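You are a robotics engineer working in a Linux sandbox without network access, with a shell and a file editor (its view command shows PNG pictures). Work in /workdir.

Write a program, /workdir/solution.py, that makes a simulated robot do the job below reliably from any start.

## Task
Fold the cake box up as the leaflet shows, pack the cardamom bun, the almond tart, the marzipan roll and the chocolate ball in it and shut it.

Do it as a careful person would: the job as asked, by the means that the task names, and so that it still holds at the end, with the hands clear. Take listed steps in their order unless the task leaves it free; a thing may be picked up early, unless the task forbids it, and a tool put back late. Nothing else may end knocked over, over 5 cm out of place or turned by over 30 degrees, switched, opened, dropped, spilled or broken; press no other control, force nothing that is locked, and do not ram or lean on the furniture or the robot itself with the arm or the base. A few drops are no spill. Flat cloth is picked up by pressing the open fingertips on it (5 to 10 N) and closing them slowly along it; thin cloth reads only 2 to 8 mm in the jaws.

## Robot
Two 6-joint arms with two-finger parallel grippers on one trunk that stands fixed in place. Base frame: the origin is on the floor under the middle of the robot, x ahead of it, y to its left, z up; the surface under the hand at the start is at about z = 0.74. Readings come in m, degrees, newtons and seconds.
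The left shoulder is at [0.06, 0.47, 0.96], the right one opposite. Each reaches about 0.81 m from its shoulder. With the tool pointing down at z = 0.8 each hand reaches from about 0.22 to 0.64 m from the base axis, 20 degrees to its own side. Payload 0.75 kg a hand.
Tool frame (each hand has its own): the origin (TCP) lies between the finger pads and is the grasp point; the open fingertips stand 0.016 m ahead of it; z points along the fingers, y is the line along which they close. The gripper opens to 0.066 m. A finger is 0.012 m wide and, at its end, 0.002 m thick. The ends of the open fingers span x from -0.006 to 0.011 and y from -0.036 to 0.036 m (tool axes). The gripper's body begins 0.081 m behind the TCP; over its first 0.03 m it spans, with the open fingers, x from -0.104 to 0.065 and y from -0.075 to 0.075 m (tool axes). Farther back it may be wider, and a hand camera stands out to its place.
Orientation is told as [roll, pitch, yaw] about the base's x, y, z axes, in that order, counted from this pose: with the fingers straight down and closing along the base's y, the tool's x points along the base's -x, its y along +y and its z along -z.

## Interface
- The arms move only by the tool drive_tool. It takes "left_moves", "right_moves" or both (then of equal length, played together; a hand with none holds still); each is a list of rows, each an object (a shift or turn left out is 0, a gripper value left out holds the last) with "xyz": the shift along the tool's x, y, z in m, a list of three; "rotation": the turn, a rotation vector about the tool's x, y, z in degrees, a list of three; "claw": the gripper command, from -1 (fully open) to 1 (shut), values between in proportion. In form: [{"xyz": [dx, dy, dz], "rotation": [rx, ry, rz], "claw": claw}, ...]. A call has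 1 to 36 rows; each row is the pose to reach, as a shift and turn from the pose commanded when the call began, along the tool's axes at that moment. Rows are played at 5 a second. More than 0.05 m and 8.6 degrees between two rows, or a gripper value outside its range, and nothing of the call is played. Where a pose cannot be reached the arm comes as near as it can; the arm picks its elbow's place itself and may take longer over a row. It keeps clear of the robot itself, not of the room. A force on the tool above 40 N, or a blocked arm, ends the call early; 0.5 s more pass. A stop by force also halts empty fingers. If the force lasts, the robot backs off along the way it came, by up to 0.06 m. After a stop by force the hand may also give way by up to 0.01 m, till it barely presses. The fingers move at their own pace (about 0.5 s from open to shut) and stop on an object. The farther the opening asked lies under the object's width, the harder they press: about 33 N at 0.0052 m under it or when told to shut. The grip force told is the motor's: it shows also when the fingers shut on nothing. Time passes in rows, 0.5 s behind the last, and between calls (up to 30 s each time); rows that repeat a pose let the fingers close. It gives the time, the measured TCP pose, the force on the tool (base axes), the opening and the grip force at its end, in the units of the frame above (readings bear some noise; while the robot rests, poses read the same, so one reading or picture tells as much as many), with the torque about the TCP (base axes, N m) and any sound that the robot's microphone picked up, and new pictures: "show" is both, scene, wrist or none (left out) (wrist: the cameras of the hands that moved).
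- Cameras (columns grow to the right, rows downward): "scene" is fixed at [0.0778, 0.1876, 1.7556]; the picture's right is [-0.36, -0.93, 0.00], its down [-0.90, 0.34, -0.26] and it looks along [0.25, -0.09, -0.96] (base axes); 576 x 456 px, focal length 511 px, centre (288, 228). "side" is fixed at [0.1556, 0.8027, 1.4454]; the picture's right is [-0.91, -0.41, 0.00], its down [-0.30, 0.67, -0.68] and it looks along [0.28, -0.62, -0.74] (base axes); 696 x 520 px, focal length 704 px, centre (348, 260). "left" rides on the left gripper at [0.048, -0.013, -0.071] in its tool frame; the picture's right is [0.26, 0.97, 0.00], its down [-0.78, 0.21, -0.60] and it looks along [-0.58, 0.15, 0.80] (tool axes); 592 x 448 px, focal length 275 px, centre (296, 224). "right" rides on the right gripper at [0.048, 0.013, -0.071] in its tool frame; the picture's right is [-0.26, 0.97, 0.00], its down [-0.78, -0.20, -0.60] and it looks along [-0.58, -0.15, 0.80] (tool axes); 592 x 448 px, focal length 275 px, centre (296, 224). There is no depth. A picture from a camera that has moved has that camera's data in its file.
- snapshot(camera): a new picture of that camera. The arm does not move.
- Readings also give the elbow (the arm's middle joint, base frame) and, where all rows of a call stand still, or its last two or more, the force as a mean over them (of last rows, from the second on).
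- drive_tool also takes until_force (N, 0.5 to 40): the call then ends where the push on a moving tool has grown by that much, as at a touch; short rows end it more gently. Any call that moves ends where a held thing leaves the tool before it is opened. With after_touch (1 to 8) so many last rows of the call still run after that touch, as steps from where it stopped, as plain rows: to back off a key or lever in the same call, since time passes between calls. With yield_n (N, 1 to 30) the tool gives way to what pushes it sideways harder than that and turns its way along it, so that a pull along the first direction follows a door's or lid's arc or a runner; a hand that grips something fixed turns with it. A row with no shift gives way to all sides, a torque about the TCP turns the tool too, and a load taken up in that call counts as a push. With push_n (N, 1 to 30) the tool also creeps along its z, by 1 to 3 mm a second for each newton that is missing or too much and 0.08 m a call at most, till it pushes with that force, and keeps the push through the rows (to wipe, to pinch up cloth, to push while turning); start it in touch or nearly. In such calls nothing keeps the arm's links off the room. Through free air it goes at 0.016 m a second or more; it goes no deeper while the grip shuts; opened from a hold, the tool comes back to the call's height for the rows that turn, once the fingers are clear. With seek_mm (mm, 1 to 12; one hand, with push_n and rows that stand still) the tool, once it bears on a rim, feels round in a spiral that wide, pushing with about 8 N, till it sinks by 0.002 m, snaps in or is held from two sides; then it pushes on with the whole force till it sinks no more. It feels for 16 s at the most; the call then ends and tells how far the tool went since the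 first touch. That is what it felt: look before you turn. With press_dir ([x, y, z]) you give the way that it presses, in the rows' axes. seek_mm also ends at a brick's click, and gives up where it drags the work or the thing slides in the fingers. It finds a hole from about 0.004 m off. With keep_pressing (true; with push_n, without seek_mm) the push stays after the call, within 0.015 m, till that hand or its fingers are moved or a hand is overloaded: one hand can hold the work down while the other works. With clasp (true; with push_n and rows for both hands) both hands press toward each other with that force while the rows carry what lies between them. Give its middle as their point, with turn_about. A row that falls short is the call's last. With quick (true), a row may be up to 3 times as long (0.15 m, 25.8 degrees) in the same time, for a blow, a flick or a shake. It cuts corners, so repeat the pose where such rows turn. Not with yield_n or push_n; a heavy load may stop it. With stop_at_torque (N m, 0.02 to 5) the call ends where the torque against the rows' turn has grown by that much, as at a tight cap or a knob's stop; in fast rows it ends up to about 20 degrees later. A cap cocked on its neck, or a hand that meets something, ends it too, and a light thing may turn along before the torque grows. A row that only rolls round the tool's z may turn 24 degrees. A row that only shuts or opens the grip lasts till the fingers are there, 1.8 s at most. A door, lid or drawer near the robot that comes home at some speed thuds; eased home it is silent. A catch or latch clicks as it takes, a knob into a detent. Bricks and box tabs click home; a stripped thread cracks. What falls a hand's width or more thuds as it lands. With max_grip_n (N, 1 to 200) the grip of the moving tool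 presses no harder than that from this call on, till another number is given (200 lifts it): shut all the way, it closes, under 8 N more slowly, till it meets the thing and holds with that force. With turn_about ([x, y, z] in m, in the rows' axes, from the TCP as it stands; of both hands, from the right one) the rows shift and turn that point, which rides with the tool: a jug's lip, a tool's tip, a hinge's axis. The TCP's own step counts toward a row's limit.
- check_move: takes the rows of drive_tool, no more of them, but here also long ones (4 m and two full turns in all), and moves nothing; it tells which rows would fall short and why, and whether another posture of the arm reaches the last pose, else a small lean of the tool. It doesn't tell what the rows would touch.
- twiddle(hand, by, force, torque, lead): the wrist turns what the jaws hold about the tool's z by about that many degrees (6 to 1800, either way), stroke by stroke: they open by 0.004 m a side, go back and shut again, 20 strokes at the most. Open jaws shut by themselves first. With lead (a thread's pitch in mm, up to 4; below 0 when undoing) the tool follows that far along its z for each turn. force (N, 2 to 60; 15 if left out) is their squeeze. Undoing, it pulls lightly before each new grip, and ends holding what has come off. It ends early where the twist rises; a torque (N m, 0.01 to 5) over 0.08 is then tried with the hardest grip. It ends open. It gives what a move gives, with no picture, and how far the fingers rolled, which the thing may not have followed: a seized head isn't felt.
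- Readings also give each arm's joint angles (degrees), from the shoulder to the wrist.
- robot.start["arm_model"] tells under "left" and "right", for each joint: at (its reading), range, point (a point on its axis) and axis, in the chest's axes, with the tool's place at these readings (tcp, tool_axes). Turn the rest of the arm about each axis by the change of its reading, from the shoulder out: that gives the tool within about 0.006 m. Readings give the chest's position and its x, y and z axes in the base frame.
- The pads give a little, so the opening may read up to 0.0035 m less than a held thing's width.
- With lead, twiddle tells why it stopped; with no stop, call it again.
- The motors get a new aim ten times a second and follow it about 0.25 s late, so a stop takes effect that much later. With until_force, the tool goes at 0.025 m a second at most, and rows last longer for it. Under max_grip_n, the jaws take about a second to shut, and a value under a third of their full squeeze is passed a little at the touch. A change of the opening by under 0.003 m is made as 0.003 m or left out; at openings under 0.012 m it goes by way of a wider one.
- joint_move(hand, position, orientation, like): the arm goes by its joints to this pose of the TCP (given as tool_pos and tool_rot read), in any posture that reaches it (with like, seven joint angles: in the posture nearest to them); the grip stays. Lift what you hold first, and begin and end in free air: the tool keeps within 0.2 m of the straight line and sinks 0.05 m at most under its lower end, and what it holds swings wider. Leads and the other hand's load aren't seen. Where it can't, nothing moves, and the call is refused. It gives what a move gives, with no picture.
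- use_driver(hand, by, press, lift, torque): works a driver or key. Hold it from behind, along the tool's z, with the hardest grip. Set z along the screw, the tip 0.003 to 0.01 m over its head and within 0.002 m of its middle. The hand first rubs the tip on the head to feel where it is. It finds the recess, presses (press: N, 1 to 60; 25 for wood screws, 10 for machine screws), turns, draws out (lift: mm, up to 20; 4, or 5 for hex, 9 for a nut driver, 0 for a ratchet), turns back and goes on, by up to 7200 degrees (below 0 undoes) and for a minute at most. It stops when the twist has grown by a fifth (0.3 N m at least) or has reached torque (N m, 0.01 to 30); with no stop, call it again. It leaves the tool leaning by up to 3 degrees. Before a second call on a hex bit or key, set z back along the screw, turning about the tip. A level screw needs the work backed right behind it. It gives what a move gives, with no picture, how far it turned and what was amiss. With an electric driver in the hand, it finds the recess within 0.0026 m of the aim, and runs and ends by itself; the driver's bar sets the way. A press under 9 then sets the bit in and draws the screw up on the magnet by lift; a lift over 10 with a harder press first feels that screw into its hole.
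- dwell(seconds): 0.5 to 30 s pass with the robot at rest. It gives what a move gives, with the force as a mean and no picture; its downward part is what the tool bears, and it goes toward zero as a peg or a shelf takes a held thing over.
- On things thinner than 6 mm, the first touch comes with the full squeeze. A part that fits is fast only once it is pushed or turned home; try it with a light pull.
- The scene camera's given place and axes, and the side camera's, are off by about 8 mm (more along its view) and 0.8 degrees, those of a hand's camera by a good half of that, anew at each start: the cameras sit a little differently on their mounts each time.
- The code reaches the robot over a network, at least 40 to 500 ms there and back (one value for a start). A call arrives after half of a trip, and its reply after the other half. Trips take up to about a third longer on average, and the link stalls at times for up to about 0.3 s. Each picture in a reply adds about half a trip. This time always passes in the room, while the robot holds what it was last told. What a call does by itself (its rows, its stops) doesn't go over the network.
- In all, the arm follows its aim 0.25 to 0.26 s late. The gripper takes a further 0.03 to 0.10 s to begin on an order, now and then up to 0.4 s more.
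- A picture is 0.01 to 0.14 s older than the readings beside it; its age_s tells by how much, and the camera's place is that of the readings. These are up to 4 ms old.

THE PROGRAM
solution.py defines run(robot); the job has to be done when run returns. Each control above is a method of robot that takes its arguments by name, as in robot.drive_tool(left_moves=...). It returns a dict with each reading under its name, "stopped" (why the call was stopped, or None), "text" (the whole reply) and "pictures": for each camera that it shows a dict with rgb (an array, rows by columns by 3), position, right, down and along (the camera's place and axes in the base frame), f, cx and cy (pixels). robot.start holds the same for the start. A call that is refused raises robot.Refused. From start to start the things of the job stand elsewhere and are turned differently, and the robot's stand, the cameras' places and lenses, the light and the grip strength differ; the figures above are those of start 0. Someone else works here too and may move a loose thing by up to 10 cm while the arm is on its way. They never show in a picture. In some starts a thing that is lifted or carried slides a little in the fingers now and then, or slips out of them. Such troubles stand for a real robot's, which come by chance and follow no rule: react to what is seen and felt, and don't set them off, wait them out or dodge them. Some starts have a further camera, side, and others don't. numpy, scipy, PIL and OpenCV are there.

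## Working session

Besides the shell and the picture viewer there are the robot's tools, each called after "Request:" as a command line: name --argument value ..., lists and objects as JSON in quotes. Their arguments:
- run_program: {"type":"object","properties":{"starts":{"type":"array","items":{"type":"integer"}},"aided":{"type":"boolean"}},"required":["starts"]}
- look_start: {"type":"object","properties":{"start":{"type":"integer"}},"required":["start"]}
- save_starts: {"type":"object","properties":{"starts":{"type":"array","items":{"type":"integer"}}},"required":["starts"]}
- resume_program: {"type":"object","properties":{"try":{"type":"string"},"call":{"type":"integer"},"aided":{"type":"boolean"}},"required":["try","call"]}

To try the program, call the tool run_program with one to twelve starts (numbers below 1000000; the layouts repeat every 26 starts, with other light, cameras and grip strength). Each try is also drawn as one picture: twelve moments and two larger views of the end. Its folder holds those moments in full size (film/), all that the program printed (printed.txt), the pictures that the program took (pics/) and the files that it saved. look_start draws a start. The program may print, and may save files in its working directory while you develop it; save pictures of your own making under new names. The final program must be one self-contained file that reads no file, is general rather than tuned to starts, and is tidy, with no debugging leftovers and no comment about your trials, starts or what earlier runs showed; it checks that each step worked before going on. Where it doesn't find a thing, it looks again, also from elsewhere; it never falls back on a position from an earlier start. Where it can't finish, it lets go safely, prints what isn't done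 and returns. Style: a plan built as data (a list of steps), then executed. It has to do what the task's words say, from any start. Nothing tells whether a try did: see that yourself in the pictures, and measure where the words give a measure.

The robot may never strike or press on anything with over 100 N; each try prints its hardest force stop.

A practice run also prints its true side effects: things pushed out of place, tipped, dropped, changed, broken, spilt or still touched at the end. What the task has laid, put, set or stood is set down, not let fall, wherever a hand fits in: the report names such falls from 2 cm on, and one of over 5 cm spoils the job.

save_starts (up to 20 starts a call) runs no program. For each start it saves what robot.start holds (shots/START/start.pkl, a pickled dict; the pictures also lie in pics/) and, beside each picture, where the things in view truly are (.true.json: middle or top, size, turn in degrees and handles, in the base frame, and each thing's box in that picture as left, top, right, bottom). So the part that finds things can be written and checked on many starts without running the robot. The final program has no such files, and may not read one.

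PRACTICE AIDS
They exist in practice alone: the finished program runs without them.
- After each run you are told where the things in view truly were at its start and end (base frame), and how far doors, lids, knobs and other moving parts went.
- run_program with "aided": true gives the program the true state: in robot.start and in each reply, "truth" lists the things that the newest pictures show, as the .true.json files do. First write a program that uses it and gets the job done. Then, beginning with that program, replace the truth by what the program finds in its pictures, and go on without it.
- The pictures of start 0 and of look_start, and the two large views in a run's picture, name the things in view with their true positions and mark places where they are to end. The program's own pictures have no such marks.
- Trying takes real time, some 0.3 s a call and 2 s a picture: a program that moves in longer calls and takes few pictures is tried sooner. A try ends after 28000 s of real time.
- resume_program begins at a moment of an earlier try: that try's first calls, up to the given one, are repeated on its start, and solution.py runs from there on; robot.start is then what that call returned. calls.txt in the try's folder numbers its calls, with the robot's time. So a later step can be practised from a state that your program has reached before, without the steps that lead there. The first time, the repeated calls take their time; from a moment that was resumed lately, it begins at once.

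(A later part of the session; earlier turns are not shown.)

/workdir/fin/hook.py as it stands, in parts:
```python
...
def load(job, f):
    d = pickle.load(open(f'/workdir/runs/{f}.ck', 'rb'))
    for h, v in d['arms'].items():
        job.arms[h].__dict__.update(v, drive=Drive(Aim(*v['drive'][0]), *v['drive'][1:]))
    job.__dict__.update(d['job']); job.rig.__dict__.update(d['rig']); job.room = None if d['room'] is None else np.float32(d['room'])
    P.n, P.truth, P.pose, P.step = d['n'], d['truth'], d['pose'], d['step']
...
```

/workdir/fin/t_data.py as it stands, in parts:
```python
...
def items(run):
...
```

```bash
cd /workdir && awk '/=== STEP 21/{f=1} f' runs/079_start48/log.txt | sed -E 's/ +/ /g' | cut -c1-190 | head -120
```

```text
=== STEP 21 shut the lid 2097 t1980
 2099 travel<shut_lid r 1984.3 [1.8 -109.6 93.6] e 1.8 2.4 3.6 / 0.7 -0.2 0.0 ff 0 0 0 F 7 11 -6 b -1 w 65.9 0.1
 PEEK front wall=89.5 wall top=80.5 inner wall=98.6 back wall=39.5 lid=3.1 lid flap=56.3 tilt 0 336 112 -6
 FIT 2102 ['r'] 5 match 0.53 0.9 -0.7 -0.8 cpu 0.0
 FIT 2103 ['s'] 10 match 0.74 0.7 1.6 -0.4 cpu 0.0
GLANCE r 2103 t1984 336 112 -6 d -0.1 0.5 0.9 fw90 iw179 bw40 l3 f56 rs90 rfe90 rbe95(+3) rw88(-3) ls90 lfe90 lbe95 lw89 
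 2105 shut_lid<run r 1986.7 [1.6 -87.9 41.8] e 1.6 4.1 1.8 / 0.4 -0.0 -0.2 ff 0 0 0 F -3 -9 6 b 1 w 65.9 0.0
 PEEK front wall=89.5 wall top=80.5 inner wall=98.6 back wall=39.5 lid=3.1 lid flap=56.3 tilt 0 336 112 -6
 2109 shut_lid<run r 1988.4 [0.1 -80.4 40.9] e 0.1 1.6 0.9 / 0.2 0.1 0.0 ff 0 0 0 F -4 -12 5 b -1 w 65.9 0.0
 PEEK front wall=89.6 wall top=80.5 inner wall=98.6 back wall=39.2 lid=3.1 lid flap=56.3 tilt 0 337 114 -5
 2113 travel<shut_lid l 1993.2 [-2.6 259.7 82.9] e -3.4 -7.1 -5.5 / -1.7 2.2 -2.1 ff 0 0 0 F -7 -2 7 b -2 w 65.9 0.0
 PEEK front wall=89.6 wall top=80.5 inner wall=98.6 back wall=39.2 lid=3.0 lid flap=56.3 tilt 0 337 115 -5
 2117 shut_lid<run l 1995.4 [-6.5 174.5 70.9] e -7.3 -7.1 -7.5 / -1.3 2.1 -1.6 ff 0 0 0 F 6 3 -3 b -10 w 65.9 0.0
 PEEK front wall=89.6 wall top=80.5 inner wall=98.6 back wall=39.2 lid=3.0 lid flap=56.3 tilt 0 337 116 -5
 2121 shut_lid<run l 1998.8 [-6.5 110.4 115.3] e -7.2 -5.7 -3.1 / -0.6 1.7 -0.9 ff -0 -1 -1 F 9 1 -11 b -3 w 65.9 0.1
 PEEK front wall=89.6 wall top=80.5 inner wall=98.6 back wall=73.0 lid=5.5 lid flap=56.3 tilt 0 337 116 -5
 2125 both<shut_lid l 2001.4 [-7.3 58.4 110.3] e -7.6 -6.9 -1.6 / -0.4 1.1 -1.1 ff -0 -2 -2 F -8 7 8 b 1 w 65.9 0.0
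 2125 both<shut_lid r 2001.4 [-1.5 -78.9 39.5] e -1.5 3.1 -0.5 / -0.1 0.0 0.0 ff 0 1 0 F -1 -6 3 b -1 w 65.9 0.0
 PEEK front wall=89.6 wall top=80.5 inner wall=98.6 back wall=90.6 lid=19.5 lid flap=56.3 tilt 0 337 117 -5
 2129 both<shut_lid l 2003.5 [-4.1 75.5 46.2] e -3.5 -2.7 0.9 / -1.0 1.3 0.0 ff -0 -4 -2 F -3 21 -6 b -1 w 65.9 0.1
 2129 both<shut_lid r 2003.5 [-0.6 -79.4 39.4] e -0.6 2.6 -0.6 / -0.1 0.1 -0.1 ff 0 3 0 F -1 -16 6 b -1 w 65.9 0.0
 PEEK front wall=90.5 wall top=80.5 inner wall=98.6 back wall=91.2 lid=27.4 lid flap=56.3 tilt 0 341 114 -5
 2133 shut_lid<run l 2006.5 [-3.8 74.1 46.3] e -3.0 -4.1 1.2 / -1.3 1.2 0.9 ff -0 -4 -2 F -1 19 -5 b -1 w 65.9 0.5
 PEEK front wall=90.5 wall top=80.5 inner wall=98.6 back wall=91.2 lid=47.1 lid flap=56.3 tilt 0 341 114 -5
 2137 shut_lid<run l 2009.1 [-4.9 73.5 46.1] e -4.0 -4.6 1.5 / -2.0 1.0 1.3 ff -0 -4 -2 F -1 20 -5 b -2 w 65.9 0.4
 PEEK front wall=90.5 wall top=80.5 inner wall=98.6 back wall=91.2 lid=60.2 lid flap=56.3 tilt 0 340 114 -5
 2141 both<shut_lid l 2010.8 [-5.5 74.2 46.3] e -5.1 -4.2 1.4 / -1.3 0.7 0.5 ff -0 -1 -2 F -0 5 -6 b -0 w 65.9 0.1
 2141 both<shut_lid r 2010.8 [0.1 -80.7 37.1] e 0.1 1.3 -2.9 / -0.3 -0.2 0.0 ff 0 0 0 F -4 -9 2 b -4 w 65.9 0.0
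 PEEK front wall=90.3 wall top=80.5 inner wall=98.6 back wall=91.2 lid=62.6 lid flap=56.3 tilt 0 339 114 -5
 FIT 2145 ['s', 'l'] 10 match 0.78 3.6 1.2 -0.5 cpu 0.1
 2147 shut_lid<run r 2014.3 [0.2 -92.9 116.1] e 0.2 -2.9 -6.9 / -0.8 0.5 0.1 ff 0 0 0 F 0 -6 -12 b -10 w 65.9 0.2
 PEEK front wall=89.5 wall top=80.5 inner wall=98.6 back wall=90.8 lid=53.5 lid flap=54.7 tilt 0 341 106 -5
 2151 shut_lid<run r 2017.1 [0.9 -67.2 94.2] e 0.9 0.7 1.6 / 0.2 -0.1 -0.6 ff 0 2 0 F -3 -14 2 b -3 w 65.6 0.0
 PEEK front wall=89.5 wall top=80.5 inner wall=98.6 back wall=90.8 lid=50.9 lid flap=104.7 tilt 0 342 103 -5
 2155 both<shut_lid l 2019.7 [-6.4 64.3 51.8] e -6.0 -13.9 7.7 / -2.6 0.5 0.6 ff -0 -2 -2 F -5 7 8 b 2 w 65.9 0.2
 2155 both<shut_lid r 2019.7 [-2.7 -64.5 58.6] e -2.7 1.5 -2.4 / -0.1 0.4 -0.2 ff 0 2 -2 F -3 -12 4 b -1 w 65.9 0.5
 PEEK front wall=89.5 wall top=80.5 inner wall=98.6 back wall=90.2 lid=67.6 lid flap=123.3 tilt 0 340 101 -6
 2159 both<shut_lid l 2022.3 [-7.6 66.3 48.1] e -7.5 -12.1 3.5 / -1.7 0.8 -0.1 ff -0 -1 -3 F -5 1 5 b 1 w 65.9 0.1
 2159 both<shut_lid r 2022.3 [-0.7 -91.8 111.8] e -0.7 0.6 1.8 / 0.1 0.1 0.3 ff 0 0 0 F 1 3 -7 b -4 w 65.9 0.1
 PEEK front wall=89.5 wall top=80.5 inner wall=98.6 back wall=85.9 lid=75.8 lid flap=67.8 tilt 0 340 98 -6
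 2163 shut_lid<run l 2024.6 [-7.4 67.9 47.7] e -7.2 -10.7 3.4 / -2.1 0.4 0.2 ff -0 -1 -4 F -9 8 6 b -1 w 65.9 0.0
 PEEK front wall=89.6 wall top=80.5 inner wall=98.6 back wall=89.2 lid=84.1 lid flap=53.3 tilt 0 339 98 -5
 2167 shut_lid<run r 2027.0 [-0.9 -41.1 82.7] e -0.9 2.3 2.7 / 0.5 -0.3 -0.1 ff 0 0 0 F 2 3 4 b 3 w 65.9 0.1
 PEEK front wall=89.6 wall top=80.5 inner wall=98.6 back wall=89.4 lid=84.1 lid flap=52.9 tilt 0 340 98 -6
 2171 shut_lid<run r 2030.0 [-1.1 -41.3 64.3] e -1.1 2.1 9.3 / 0.4 -0.4 0.1 ff 0 0 -8 F 1 1 16 b 14 w 65.9 0.1
 PEEK front wall=89.6 wall top=80.5 inner wall=98.6 back wall=90.0 lid=88.1 lid flap=10.5 tilt 0 340 98 -6
 2175 shut_lid<run l 2032.8 [-2.8 157.6 165.0] e -2.7 -1.1 0.2 / -1.3 0.2 0.3 ff 0 0 0 F -0 -2 -9 b -6 w 65.9 0.1
 PEEK front wall=89.6 wall top=80.5 inner wall=98.6 back wall=90.5 lid=87.7 lid flap=10.3 tilt 0 340 98 -6
 2180 shut_lid<run r 2053.7 [-1.8 -123.3 173.3] e -1.8 0.1 3.3 / 0.2 0.1 0.2 ff 0 0 0 F 7 12 -4 b -1 w 65.9 0.0
 PEEK front wall=89.6 wall top=80.5 inner wall=98.6 back wall=49.7 lid=51.5 lid flap=31.6 tilt 0 340 98 -6
 2185 travel<park r 2065.3 [2.2 -468.3 245.0] e -1.0 -3.1 5.0 / 0.8 -0.8 -0.6 ff 0 0 0 F 7 5 0 b 3 w 65.9 0.2
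 2187 travel<look l 2067.3 [-41.2 152.1 232.1] e -1.2 2.1 2.1 / -1.3 -0.3 0.7 ff 0 0 0 F 2 -0 -8 b 0 w 65.9 0.0
 FIT 2189 ['l', 's'] 10 match 1.00 -0.2 -14.9 0.0 cpu 1.1
--- look_at_lid<shut_lid 2189 t2067 340 98 -5 d -0.3 0.9 0.2 fw90 iw179 bw50(+3) l52 f32 rs90 rfe90 rbe89(+7) rw88(-4) ls90 lfe90 lbe90(+7) lw89 
=== end it did not stay 2189 t2067 340 98 -5 d -0.3 0.9 0.2 fw90 iw179 bw50(+3) l52 f32 rs90 rfe90 rbe89(+7) rw88(-4) ls90 lfe90 lbe90(+7) lw89 
 2191 travel<park l 2071.1 [-69.6 319.5 238.4] e -0.9 3.1 -1.6 / -0.6 -0.1 0.2 ff 0 0 0 F 12 -4 3 b 6 w 65.9 0.0
=== cpu 8 mem 302632
19:50 mk3.sh 'CODE' appends fin/hook.py (RESUME='run/n', FIRST, LAST, SETUP(job), UNTIL); fin/t_dry.py = offline dry run. Start 104+k = layout k.
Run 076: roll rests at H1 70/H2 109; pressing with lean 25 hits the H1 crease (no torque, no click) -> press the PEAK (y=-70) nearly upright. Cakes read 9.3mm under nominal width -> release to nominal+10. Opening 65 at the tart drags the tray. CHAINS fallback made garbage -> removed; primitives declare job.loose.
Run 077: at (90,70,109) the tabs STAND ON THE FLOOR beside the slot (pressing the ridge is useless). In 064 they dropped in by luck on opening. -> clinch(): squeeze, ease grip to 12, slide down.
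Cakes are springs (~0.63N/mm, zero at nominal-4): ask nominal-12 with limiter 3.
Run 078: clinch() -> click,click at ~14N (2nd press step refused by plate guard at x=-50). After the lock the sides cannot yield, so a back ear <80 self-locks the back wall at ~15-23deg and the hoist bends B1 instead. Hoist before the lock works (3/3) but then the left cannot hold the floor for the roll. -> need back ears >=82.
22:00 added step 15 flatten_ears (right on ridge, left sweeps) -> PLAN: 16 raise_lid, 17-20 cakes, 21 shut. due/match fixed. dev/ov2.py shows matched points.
```

```bash
cd /workdir && cat fin/a_geom.py | sed -n 1,153p
```

```text
"""Fold the cake box as the leaflet shows, pack the four cakes in it and shut it.

The job is the list PLAN at the end of this file. Every step acts, looks at the result with the
cameras and tries again if it fell short. World places are in metres; places on the box are in
millimetres in its own frame (origin in the middle of its floor, x to its right side, y to its
lid, z up). Angles are in degrees, except those of the arms' joints.
"""
import copy
import re
from collections import namedtuple
from contextlib import suppress
from functools import partial
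from itertools import product

import cv2
import numpy as np
from scipy.optimize import least_squares
from scipy.spatial.transform import Rotation

TABLE = 0.74
UP = np.array([0.0, 0.0, 1.0])
DOWNWARD = np.diag([-1.0, 1.0, -1.0])


class Failed(Exception):
    """A step cannot be finished."""


class Moved(Failed):
    """The box is not where it was last seen."""


class Unreachable(Failed):
    """A pose is out of the arm's reach; nothing of that move was played."""


# ---------------------------------------------------------------------------------- geometry

def unit(v):
    v = np.asarray(v, float)
    return v / (np.linalg.norm(v, axis=-1, keepdims=True) + 1e-12)


def polar(angle):
    return np.array([np.cos(np.radians(angle)), np.sin(np.radians(angle))])


def cos(angle):
    return np.cos(np.radians(angle))


def sin(angle):
    return np.sin(np.radians(angle))


def heading(v):
    return np.degrees(np.arctan2(v[1], v[0]))


def ramp(start, end, steps):
    return np.linspace(start, end, steps + 1)[1:]


def turn(vector):
    """The matrix of a rotation vector."""
    return cv2.Rodrigues(np.radians(np.array(vector, float)))[0]


def turn_of(matrix):
    """The rotation vector of a matrix."""
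    return Rotation.from_matrix(matrix).as_rotvec(degrees=True)


def about(axis, radians):
    i, j = (axis + 1) % 3, (axis + 2) % 3
    matrix = np.eye(3)
    matrix[i, i] = matrix[j, j] = np.cos(radians)
    matrix[j, i] = np.sin(radians)
    matrix[i, j] = -matrix[j, i]
    return matrix


def leaning(toward, angle, spin):
    """Tool axes: the fingers lean by angle toward one heading and close along the heading spin."""
    return turn([angle * sin(toward), -angle * cos(toward), 0]) @ turn([0, 0, spin - 90]) @ DOWNWARD


# -------------------------------------------------------------------------------- kinematics

SHOULDER = {'left': np.array([0.06, 0.47, 0.96]), 'right': np.array([0.06, -0.47, 0.96])}
JOINT_SIGN = {'left': np.array([-1, 1, 1, -1, 1, -1]), 'right': np.ones(6)}
UPPER_ARM = np.array([0.05955, 0.0, 0.3])
FOREARM, HAND = 0.3, 0.1998
FLANGE = np.array([[0.0, 0, 1], [0, 1, 0], [-1, 0, 0]])
JOINT_LOW = np.radians([-175, -104, 2, -175, -105, -175])
JOINT_HIGH = np.radians([175, 70, 178, 175, 126, 175])
DEAD_BAND = np.radians([0.17, 1.1, 0.45, 0.25, 0.4, 0.3])
STIFFNESS = np.array([43, 215, 215, 10.4, 37, 10.4])
TIP = np.array([0.0032, 0.0, 0.016])
JAWS = 66


def links(q):
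    """Axes of the waist, forearm, wrist and hand, and the elbow and wrist from the shoulder."""
    waist = about(2, q[0])
    forearm = waist @ about(1, q[1] + q[2] - np.pi / 2)
    wrist = forearm @ about(0, q[3])
    elbow = waist @ about(1, q[1]) @ UPPER_ARM
    return waist, forearm, wrist, wrist @ about(1, q[4]), elbow, elbow + FOREARM * forearm[:, 0]


def forward(hand, q):
    *_, last, _, wrist_at = links(q)
    axes = last @ about(0, q[5]) @ FLANGE
    return SHOULDER[hand] + wrist_at + HAND * axes[:, 2], axes


def jacobian(q):
    waist, forearm, wrist, last, elbow_at, wrist_at = links(q)
    axes = np.array([UP, waist[:, 1], waist[:, 1], forearm[:, 0], wrist[:, 1], last[:, 0]])
    points = np.array([np.zeros(3), np.zeros(3), elbow_at, wrist_at, wrist_at, wrist_at])
    return np.vstack([np.cross(axes, wrist_at + HAND * last[:, 0] - points).T, axes.T])


def inverse(hand, place, axes, near):
    """The joint angles nearest to near that put the TCP there, or None."""
    wrist = place - HAND * axes[:, 2] - SHOULDER[hand]
    span, upper = np.linalg.norm(wrist), np.linalg.norm(UPPER_ARM)
    if span > upper + FOREARM - 1e-4:
        return None
    crank = np.arctan2(UPPER_ARM[0], UPPER_ARM[2])
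    q1 = np.arctan2(wrist[1], wrist[0])
    q2 = (np.arctan2(np.hypot(*wrist[:2]), wrist[2]) - crank
          - np.arccos((upper ** 2 + span ** 2 - FOREARM ** 2) / (2 * upper * span)))
    q3 = np.pi + crank - np.arccos((upper ** 2 + FOREARM ** 2 - span ** 2) / (2 * upper * FOREARM))
    m = (about(2, q1) @ about(1, q2 + q3 - np.pi / 2)).T @ axes @ FLANGE.T
    both = [np.array([q1, q2, q3, np.arctan2(s * m[1, 0], -s * m[2, 0]),
                      s * np.arccos(np.clip(m[0, 0], -1, 1)), np.arctan2(s * m[0, 1], s * m[0, 2])])
            for s in (1, -1)]
    return min(both, key=lambda q: np.abs(q - near)[3:] @ [1, 9, 1])


def joint_errors(calibration, q):
    """True minus read joint angles: fixed offsets, and sag under the arm's own weight."""
    waist, forearm, wrist, last, elbow_at, wrist_at = links(q)
    hand = 0.096 * last[:, 0]
    lower = hand + 0.96 * (wrist_at - elbow_at) + 0.135 * forearm[:, 0]
    loads = ((lower + 2.24 * elbow_at, waist[:, 1]), (lower, waist[:, 1]),
             (hand, forearm[:, 0]), (hand, wrist[:, 1]))
    weight = [9.81 * (moment[0] * axis[1] - moment[1] * axis[0]) for moment, axis in loads]
    return calibration[6:12] + calibration[12:18] * np.array([0, *weight, 0])
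```

```bash
cd /workdir && grep -hE '^CAKE|FAILED' runs/076_start48/log.txt runs/079_start48/log.txt | sed -E 's/ +/ /g' | cut -c1-150; grep -n "CAKES" -A8 fin/b_box.py fin/d_find.py | sed -n 1,60p | cut -c1-170; python3 - <<'E'
import json,glob
for f in sorted(glob.glob('/workdir/shots/10[4-6]/pics/*scene*.true.json'))[:2]:
    for t in json.load(open(f)) if isinstance(json.load(open(f)),list) else json.load(open(f))['things']:
        if 'cake box' not in t['name']: print({k:v for k,v in t.items() if k in('name','centre','size','yaw')})
E
```

```text
--- FAILED 2140 Moved the box has been moved glance<land<press_ridge<lock_front<run
--- FAILED 2238 Moved the box has been moved glance<carry<place<pack<run
CAKE 2260 bun scene 220 match 0.57 368 -140 0 err -1.0 1.0 -163.0 local 58 -248 17 tilt 0
CAKE 2260 tart scene 220 match 0.49 316 -253 100.0 err 0.0 0.0 -79.0 local 15 -364 17 tilt 0
CAKE 2260 roll scene 220 match 0.63 400 -231 110.0 err 1.0 -2.0 -68.0 local 96 -333 16 tilt 2
CAKE 2260 ball scene 220 match 0.72 289 -162 0 err 1.0 0.0 -163.0 local -20 -276 19 tilt 0
CAKE 2263 bun right 170 match 0.76 368 -142 0 err -1.0 -0.5 -163.0 local 58 -248 17 tilt 0
CAKE 2268 bun right 24 match 0.82 369 -142 0 err 0.0 -0.5 -163.0 local 58 -248 17 tilt 0
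CAKE 2289 bun right 45 match 0.69 359 143 0 err -0.2 0.2 -135.0 local 24 34 16 tilt 0
CAKE 2294 tart right 170 match 0.78 315 -252 100.0 err -1.0 0.5 -79.0 local 15 -364 17 tilt 0
CAKE 2299 tart right 24 match 0.81 317 -252 100.0 err 1.0 0.5 -79.0 local 15 -364 17 tilt 0
--- FAILED 2311 Moved the box has been moved glance<pack<run<run<<module>
CAKE 2332 tart right 170 match 0.89 312 -254 100.0 err -1.0 0.5 -80.0 local 18 -364 17 tilt 0
CAKE 2337 tart right 24 match 0.83 313 -254 100.0 err -0.0 0.5 -80.0 local 18 -364 17 tilt 0
--- FAILED 2349 Moved the box has been moved glance<pack<run<run<<module>
CAKE 2370 tart right 170 match 0.87 313 -254 100.0 err -1.0 0.5 -79.0 local 16 -361 17 tilt 0
CAKE 2375 tart right 24 match 0.82 314 -254 100.0 err -0.0 0.5 -79.0 local 16 -361 17 tilt 0
--- FAILED 2385 Failed it slipped from the fingers pack<run<run<<module><_run_code
CAKE 2398 tart right 170 match 0.79 314 -252 100.0 err -1.0 0.5 -82.0 local 16 -358 17 tilt 0
CAKE 2403 tart right 24 match 0.79 315 -252 95.0 err -0.0 0.5 -82.0 local 16 -358 17 tilt 0
--- FAILED 2415 Moved the box has been moved glance<pack<run<run<<module>
CAKE 2436 tart right 170 match 0.81 317 -258 95.0 err -1.0 -0.5 -83.0 local 19 -363 17 tilt 0
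CAKE 2441 tart right 24 match 0.80 318 -256 95.0 err -0.0 0.5 -83.0 local 19 -363 17 tilt 0
--- FAILED 2453 Moved the box has been moved glance<pack<run<run<<module>
CAKE 2474 tart right 170 match 0.66 318 -260 100.0 err -1.0 0.5 -81.0 local 20 -366 17 tilt 0
CAKE 2479 tart right 24 match 0.71 319 -260 95.0 err -0.0 0.5 -81.0 local 20 -366 17 tilt 0
--- FAILED 2491 Moved the box has been moved glance<pack<run<run<<module>
CAKE 2512 tart right 170 match 0.65 315 -262 100.0 err -1.0 -0.5 -82.0 local 17 -369 17 tilt 0
CAKE 2517 tart right 24 match 0.69 316 -262 95.0 err -0.0 -0.5 -82.0 local 17 -369 17 tilt 0
--- FAILED 2529 Moved the box has been moved glance<pack<run<run<<module>
CAKE 1948 bun scene 220 match 0.57 368 -140 0 err -1.0 1.0 -163.0 local 54 -250 17 tilt 0
CAKE 1948 tart scene 220 match 0.52 316 -253 100.0 err 0.0 0.0 -79.0 local 10 -366 17 tilt 0
CAKE 1948 roll scene 220 match 0.64 400 -231 110.0 err 1.0 -2.0 -68.0 local 91 -335 16 tilt 2
CAKE 1948 ball scene 220 match 0.73 289 -162 0 err 1.0 0.0 -163.0 local -25 -278 19 tilt 0
CAKE 1951 bun right 170 match 0.77 368 -142 0 err -1.0 -0.5 -163.0 local 54 -250 17 tilt 0
CAKE 1956 bun right 24 match 0.82 369 -142 0 err 0.0 -0.5 -163.0 local 54 -250 17 tilt 0
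--- FAILED 1968 Failed it slipped from the fingers pack<run<run<<module><_run_code
CAKE 1979 bun right 170 match 0.67 368 -143 0 err -1.0 -1.5 -161.0 local 54 -249 17 tilt 0
CAKE 1984 bun right 24 match 0.71 369 -142 0 err 0.0 -0.5 -161.0 local 54 -249 17 tilt 0
--- FAILED 1998 Failed it slipped from the fingers pack<run<run<<module><_run_code
CAKE 2009 tart right 170 match 0.88 315 -254 100.0 err -1.0 -0.5 -79.0 local 10 -366 17 tilt 0
CAKE 2014 tart right 24 match 0.83 317 -252 100.0 err 1.0 0.5 -79.0 local 10 -366 17 tilt 0
CAKE 2035 tart right 45 match 0.63 310 100 85.0 err -0.1 0.2 -98.0 local -25 -14 16 tilt 0
CAKE 2040 roll right 170 match 0.58 400 -228 115.0 err 1.0 0.5 -68.0 local 91 -335 16 tilt 2
CAKE 2045 roll right 24 match 0.63 397 -222 110.0 err -2.0 7.5 -68.0 local 91 -335 16 tilt 2
CAKE 2066 roll right 45 match 0.31 388 90 85.0 err 6.7 3.2 -121.0 local 47 -21 15 tilt 2
CAKE 2071 ball right 170 match 0.83 287 -162 0 err -1.0 -0.5 -163.0 local -25 -277 19 tilt 0
CAKE 2076 ball right 24 match 0.87 288 -162 0 err 0.0 0.5 -163.0 local -25 -277 19 tilt 0
CAKE 2097 ball right 45 match 0.68 293 156 0 err 0.4 -0.0 157.0 local -47 40 18 tilt 0
fin/d_find.py:145:CAKES = {
fin/d_find.py-146-    'cardamom bun': Cake([('orange', [(24, 24, 1), (27, 27, 7), (27, 27, 12), (24, 24, 19), (15, 15, 25)])],
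fin/d_find.py-147-                         1, 11, (22, 32, 151)),
fin/d_find.py-148-    'almond tart': Cake([('golden', [(24, 16, 0), (31.5, 22.5, 21)]), ('white', [(27.5, 18.5, 23)])],
fin/d_find.py-149-                        1, 16, (-22, -15, 174)),
fin/d_find.py-150-    'marzipan roll': Cake([('chocolate', [(34, 6, 1), (34, 13, 11), (34, 7, 22)]),
fin/d_find.py-151-                           ('green', [(18, 6, 1), (18, 13, 11), (18, 7, 22)])], 0.2, 11, (50, -14, 155)),
fin/d_find.py-152-    'chocolate ball': Cake([('cocoa', [(10, 10, 2), (16, 16, 8), (17.5, 17.5, 14), (15, 15, 22), (8, 8, 28)])],
fin/d_find.py-153-                           1, 14, (-46, 38, 205))}
```

```bash
cd /workdir && cat fin/b_box.py | sed -n 1,290p
```

```text
# ---------------------------------------------------------------------------------- pictures

def white_balance(rgb):
    """Gains that take out a camera's colour cast, from a picture that shows much of the wooden table."""
    colours = cv2.GaussianBlur(rgb.astype('f4'), (0, 0), 1.5).reshape(-1, 3)
    colours = colours[(colours[:, 0] > 90) & (colours[:, 0] < 245)]
    if len(colours) < 5000:
        return np.ones(3, 'f4')
    tints = colours / colours[:, :1]
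    wood = tints[tints[:, 2] < 1.15 * np.percentile(tints[:, 2], 10)]
    return np.float32(np.clip([1, 0.785, 0.54] / np.median(wood, 0), 0.75, 1.25))


class Picture:
    """A picture with its camera's pose, and the maps that the fits read."""

    def __init__(self, camera, data, gains, q=None):
        self.camera, self.q, self.rgb = camera, q, data['rgb']
        self.focal, self.centre = data['f'], np.array([data['cx'], data['cy']]) - 0.5
        self.place = np.array(data['position'], float)
        self.axes = unit([data['right'], data['down'], data['along']]).T
        self.image = image = cv2.GaussianBlur(self.rgb * gains, (0, 0), 0.7)
        bright, blueness = image.max(2), (image[..., 2] + 2) / (image[..., 0] + 2)
        dark = (bright < 0.36 * np.percentile(bright, 97)) & (blueness > 0.68) | (bright < 40)
        square = np.ones((7, 7), 'u1')
        self.robot = cv2.dilate(cv2.morphologyEx(dark.astype('u1'), cv2.MORPH_OPEN, square), square) > 0
        self.wood = (blueness < 0.65) & ~self.robot
        self.tones = np.dstack([np.maximum(image[..., 2] - 0.35 * image[..., 0], 0), blueness])
        self.tones[self.robot] = np.nan

    def project(self, points, place=None, axes=None):
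        """Pixels of world points; those behind the camera fall far outside."""
        seen = (points - (self.place if place is None else place)) @ (self.axes if axes is None else axes)
        depth = seen[..., 2:]
        return np.where(depth > 0.02, self.centre + self.focal * seen[..., :2] / np.maximum(depth, 0.02), -999.0)

    def shows(self, pixels):
        return ((pixels > 3) & (pixels < np.array(self.rgb.shape[1::-1]) - 4)).all(-1)

    def top_view(self, image, grid, height=TABLE):
        """An image of this picture laid out on a level grid of world points."""
        return sample(image, self.project(np.dstack([grid, np.full(grid.shape[:2], height)])))


def sample(image, pixels):
    """The image at a table of pixels, NaN outside it."""
    image, pixels = np.asarray(image, 'f4'), pixels.astype('f4')
    if not pixels.size:
        return np.zeros(pixels.shape[:2] + image.shape[2:], 'f4')
    return np.concatenate([cv2.remap(image, pixels[i:i + 30000], None, cv2.INTER_LINEAR, borderValue=(np.nan,) * 4)
                           for i in range(0, len(pixels), 30000)])


def across(image, pixels, normals, steps):
    return sample(image, pixels[:, None] + normals[:, None] * steps[:, None])


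def card_ends(tones, gap):
    """From 0 to 1, how plainly card gives way to wood or to a cut edge along these profiles."""
    inside, outside = tones[:, :-gap], tones[:, gap:]
    darker = (inside[..., 0] - outside[..., 0]) / (inside[..., 0] + 15) / 0.45
    browner = (inside[..., 1] - outside[..., 1]) / 0.2
    return (0.45 * np.clip(darker, 0, 1) + 0.55 * np.clip(browner, 0, 1)) * (inside[..., 1] > 0.6)


def votes(picture, pixels, normals, offsets, slack, due):
    """Support for outline points moved along their normals by each row of offsets (pixels)."""
    reach = int(min(np.abs(offsets).max(initial=0), 70) + slack) + 1
    ends = card_ends(across(picture.tones, pixels, normals, np.arange(-reach - 2.0, reach + 3)), 4)
    if not ends.size:
        return np.zeros(offsets.shape, 'f4')
    wide = cv2.dilate(np.nan_to_num(ends), np.ones((1, 2 * int(slack) + 1), 'u1'))
    ends = np.where(np.isnan(ends), 0, cv2.blur(wide, (2 * int(slack / 2 + 0.5) + 1, 1)) - 0.25 * due[:, None])
    columns = np.clip(offsets + (reach + 0.5), 0, 2 * reach).astype('i4')
    return ends.astype('f4').ravel()[columns + np.arange(len(ends), dtype='i4') * ends.shape[1]]


def peak_middles(slopes, peaks, steps):
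    """The middle of the given peak in each row of slopes, in the measure of steps."""
    near = np.clip(peaks[:, None] + np.arange(-3, 4), 0, len(steps) - 1)
    weights = np.maximum(np.take_along_axis(slopes, near, 1), 0) ** 2
    return (weights * steps[near]).sum(1) / (weights.sum(1) + 1e-9)


def find_edges(picture, pixels, normals, reach):
    """The nearest edge of card along each normal, whether there is one, and whether the view is clear."""
    steps = np.arange(-reach - 2, reach + 2.01, 0.5)
    tones = across(picture.tones, pixels, normals, steps)
    ends = card_ends(tones, 8)
    slope = np.nan_to_num(tones[:, 3:-5, 0] - tones[:, 5:-3, 0])
    steps, rows = steps[4:-4], np.arange(len(pixels))
    best = (np.nan_to_num(ends) * np.maximum(slope, 0) * np.exp(-0.5 * (steps / reach) ** 2)).argmax(1)
    found = pixels + normals * peak_middles(slope, best, steps)[:, None]
    return found, ends[rows, best] > 0.25, ~np.isnan(ends).any(1)


def shifted(place, axes, change, pivot):
    """A camera's pose after a small shift (m) and turn (rad) about a pivot; takes many at once."""
    turns = Rotation.from_rotvec(change[..., 3:]).as_matrix()
    return pivot + turns @ (place - pivot) + change[..., :3], turns @ axes


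# ----------------------------------------------------------------------------- the box's model

Panel = namedtuple('Panel', 'name parent pivot axis outline')


def box_panels():
    """The blank's panels; each hangs on its parent by a crease, and its outline runs anticlockwise."""
    def whole(half):
        return half + [(-x, y) for x, y in half[::-1]]

    ear = [(94.9, 73.3), (143, 73.3), (143, 113.2), (132.9, 133.5), (94.9, 133.5)]
    wing = [(86.3, 136), (96.3, 138), (105, 143.5), (114, 153), (122, 165), (132.4, 185.5), (132.4, 249.1),
            (88, 266.6), (86.3, 266.6)]
    panels = [
        Panel('floor', None, (0, 0), (0, 0), whole([(91.4, -76.5), (91.4, 76.6)])),
        Panel('front wall', 'floor', (0, -76.5), (-1, 0), whole([(93.3, -129.7), (93.3, -82), (91.8, -76.5)])),
        Panel('wall top', 'front wall', (0, -129.7), (-1, 0), whole([(89, -136.4), (89.2, -129.7)])),
        Panel('inner wall', 'wall top', (0, -136.4), (-1, 0),
              whole([(32.5, -188), (35, -191), (67.3, -191), (69.8, -188), (86.2, -188), (89, -136.4)])),
        Panel('back wall', 'floor', (0, 76.6), (1, 0), whole([(91.8, 76.6), (91.8, 130)])),
        Panel('lid', 'back wall', (0, 130), (1, 0), whole([(86.3, 130), (86.3, 273)])),
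        Panel('flap', 'lid', (0, 273), (1, 0), whole([(82.5, 273), (70.8, 318.3)]))]
    for side, sx in (('right', 1), ('left', -1)):
        def mirrored(outline, sy=1):
            return [(sx * x, sy * y) for x, y in outline][::sx * sy]
        panels += [
            Panel(side + ' side', 'floor', (sx * 91.4, 0), (0, -sx),
                  mirrored([(91.4, -73.3), (144.9, -73.3), (144.9, 73.3), (91.4, 73.3)])),
            Panel(side + ' front ear', side + ' side', (0, -73.3), (-1, 0), mirrored(ear, -1)),
            Panel(side + ' back ear', side + ' side', (0, 73.3), (1, 0), mirrored(ear)),
            Panel(side + ' wing', 'lid', (sx * 86.3, 0), (0, -sx), mirrored(wing))]
    return panels


PANELS = box_panels()
INDEX = {panel.name: i for i, panel in enumerate(PANELS)}
BOUNDS = np.array([[np.min(p.outline, 0), np.max(p.outline, 0)] for p in PANELS]) / 1000
MIDDLE, HALF_THICK = 0.0014, 0.0012

# A state of the box is x, y (mm), yaw and these angles. The inner wall's is shared by the two
# creases beside the wall top.
CREASES = [panel.name for panel in PANELS if panel.name not in ('floor', 'wall top')]
SLOT = {name: 3 + i for i, name in enumerate(CREASES)}


def outline_points(spacing=7):
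    """Points on both faces along all edges: panel, place, tangent, face, the panel across a crease or -1."""
    loops = [(i, panel.outline) for i, panel in enumerate(PANELS)]
    loops += [(0, [(x, -72.3), (x, -68), (x + 36.5, -68), (x + 36.5, -72.3)]) for x in (32.3, -68.8)]
    found = []
    for i, loop in loops:
        creases = [(INDEX[p.parent] if j == i else j, p) for j, p in enumerate(PANELS)
                   if p.parent and i in (j, INDEX[p.parent])]
        for a, b in zip(np.array(loop, float), np.roll(loop, -1, 0)):
            length, tangent = np.linalg.norm(b - a), unit(b - a)
            other = next((j for j, p in creases
                          if all(abs((end - p.pivot) @ p.axis[::-1]) < 0.1 for end in (a, b))), -1)
            count = int(length / spacing + 0.3)
            for k in range(count):
                place = (a + tangent * (1.5 + (length - 3) * (k + 0.5) / count)) / 1000
                for face in (-1, 1) if other < 0 else (-1,):
                    found.append((i, [*place, MIDDLE + face * HALF_THICK], [*tangent, 0], face, other))
    return [np.array(column) for column in zip(*found)]


EDGE_PANEL, EDGE_PLACE, EDGE_TANGENT, EDGE_FACE, EDGE_ACROSS = outline_points()


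def edges_on(names):
    """Which outline points lie on these panels or on any that hang on them."""
    found = set(names) | ({'wall top'} if 'inner wall' in names else set())
    for panel in PANELS:
        if panel.parent in found:
            found.add(panel.name)
    return np.isin(EDGE_PANEL, [INDEX[name] for name in found])


def panel_poses(states):
    """Axes and origins of all panels, for a stack of states."""
    axes = np.empty((len(states), len(PANELS), 3, 3))
    origins = np.empty((len(states), len(PANELS), 3))
    axes[:, 0] = Rotation.from_rotvec(states[:, 2:3] * UP, degrees=True).as_matrix()
    origins[:, 0, :2], origins[:, 0, 2] = states[:, :2] / 1000, TABLE
    for i, panel in enumerate(PANELS[1:], 1):
        shared = panel.name in ('wall top', 'inner wall')
        angles = states[:, SLOT['inner wall']] / 2 if shared else states[:, SLOT[panel.name]]
        fold = Rotation.from_rotvec(angles[:, None] * [*panel.axis, 0], degrees=True).as_matrix()
        pivot, parent = np.array([*np.divide(panel.pivot, 1000), MIDDLE]), INDEX[panel.parent]
        axes[:, i] = axes[:, parent] @ fold
        origins[:, i] = origins[:, parent] + np.einsum('kij,kj->ki', axes[:, parent], pivot - fold @ pivot)
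    return axes, origins


def panel_corners(state):
    axes, origins = panel_poses(state[None])
    return [origins[0, i] + np.divide(panel.outline, 1000) @ axes[0, i, :, :2].T for i, panel in enumerate(PANELS)]


def edge_places(poses, which=slice(None)):
    axes, origins = (part[:, EDGE_PANEL[which]] for part in poses)
    return origins + np.einsum('knij,nj->kni', axes, EDGE_PLACE[which])


def edge_pixels(picture, places, tangents, place=None, axes=None):
    """Pixels of outline points, and their normals pointing off the card."""
    pixels = picture.project(places, place, axes)
    along = unit(picture.project(places + 0.001 * tangents, place, axes) - pixels)
    return pixels, np.stack([-along[..., 1], along[..., 0]], -1)


Outline = namedtuple('Outline', 'row point places tangents due')


def outline_in(picture, states, which=None):
    """The outline points that the picture would show, for each row of states.

    Those on a face turned to the camera are due to show as an edge, unless only more card lies beside them.
    """
    which = np.arange(len(EDGE_PANEL)) if which is None else np.flatnonzero(which)
    axes, origins = poses = panel_poses(states)
    eye = np.einsum('kpji,kpj->kpi', axes, picture.place - origins) - MIDDLE * UP
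    panel, other, face = EDGE_PANEL[which], EDGE_ACROSS[which], EDGE_FACE[which]
    facing = eye[:, panel, 2] * face > 0
    cut_shows = ((eye[:, panel] - EDGE_PLACE[which]) * np.cross(EDGE_TANGENT[which], UP)).sum(-1) > 0
    places = edge_places(poses, which)
    row, column = np.nonzero(np.where(other < 0, facing | cut_shows, facing & (eye[:, other, 2] > 0))
                             & picture.shows(picture.project(places)))
    places, clear, backed = places[row, column], np.ones(len(row), bool), np.zeros(len(row), bool)
    for i, (low, high) in enumerate(BOUNDS):
        local = np.einsum('ni,nij->nj', places - origins[row, i], axes[row, i]) - MIDDLE * UP
        share = local[:, 2] / (local[:, 2] - eye[row, i, 2] + 1e-12)
        cross = (local + share[:, None] * (eye[row, i] - local))[:, :2]
        met = (share < 1) & ((cross > low) & (cross < high)).all(1) & (panel[column] != i)
        clear &= ~(met & (share > 0))
        backed |= met & (other[column] != i)
    due = facing[row, column] & (~backed | cut_shows[row, column] & (other[column] < 0))
    row, column, point = row[clear], column[clear], which[column[clear]]
    tangents = np.einsum('nij,nj->ni', axes[row, panel[column]], EDGE_TANGENT[point]) * face[column, None]
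    return Outline(row, point, places[clear], tangents, due[clear])


# --------------------------------------------------------------------------- fitting the box

def search(pictures, state, ranges, shift=0, spin=0, ignore=()):
    """The best state on a grid: angles of some creases within ranges, and shifts and turns of the box."""
    coarse = max(2.5, shift / 5)
    steps = [np.arange(-round(span / step), round(span / step) + 1) * step
             for span, step in ((shift, coarse), (shift, coarse), (spin, coarse / 2))]
    changes = np.stack(np.meshgrid(*steps), -1).reshape(-1, 3).astype('f4')
    step = {'back wall': 1.5, 'lid': 1.5, 'front wall': 2.0}
    grid = np.meshgrid(*[np.arange(low, high + 0.1, max(step.get(name, 3), (high - low) / 45))
                         for name, (low, high) in ranges.items()])
    states = np.tile(state, (grid[0].size if ranges else 1, 1))
    for name, angles in zip(ranges, grid):
        states[:, SLOT[name]] = angles.ravel()
    moving, known = edges_on(ranges), ~edges_on(ignore)
    seen = outline_in(pictures[0], state[None]).places
    if not len(seen):
        return state
    pivot = np.average(seen, 0, np.linalg.norm(seen - pictures[0].place, axis=1) ** -3)
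    score = (-0.02 * np.abs(states - state).sum(1)
             - 2 * ((changes / [shift + 1, shift + 1, spin + 1]) ** 2).sum(1)[:, None])
    for picture in pictures:
        for rows, which in ((states, moving & known), (state[None], ~moving & known)):
            o = outline_in(picture, rows, which)
            pixels, normals = edge_pixels(picture, o.places, o.tangents)
            nudges = ([0.001, 0, 0], [0, 0.001, 0], np.cross(UP, o.places - pivot) * np.pi / 180)
            slopes = np.array([((picture.project(o.places + d) - pixels) * normals).sum(1) for d in nudges], 'f4')
            slack = 0.0006 * coarse * picture.focal / np.linalg.norm(pivot - picture.place)
            support = np.pad(votes(picture, pixels, normals, changes @ slopes, slack, o.due), ((0, 0), (1, 0)))
            by_row = np.diff(support.cumsum(1)[:, np.searchsorted(o.row, np.arange(len(rows) + 1))])
            score += by_row * (0.5 if picture.q is None else 1)
    change, row = np.unravel_index(score.argmax(), score.shape)
    best, (dx, dy, dyaw) = states[row], changes[change]
    best[:2] = (pivot * 1000 + turn([0, 0, dyaw]) @ ([*best[:2], 0] - pivot * 1000))[:2] + [dx, dy]
    best[2] += dyaw
    return best


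Fit = namedtuple('Fit', 'state doubt match edges')


def refine(pictures, state, spread):
    """Least squares on the edges. The first picture sets the frame; the others may sit a little off."""
    prior, count = state.copy(), len(state)
    slack = [np.repeat([0.0004, 0.002] if i == 0 else [0.0012, 0.003], 3) for i in range(len(pictures))]
    scale = np.concatenate([spread, *slack])
    x = np.zeros(len(scale))
```

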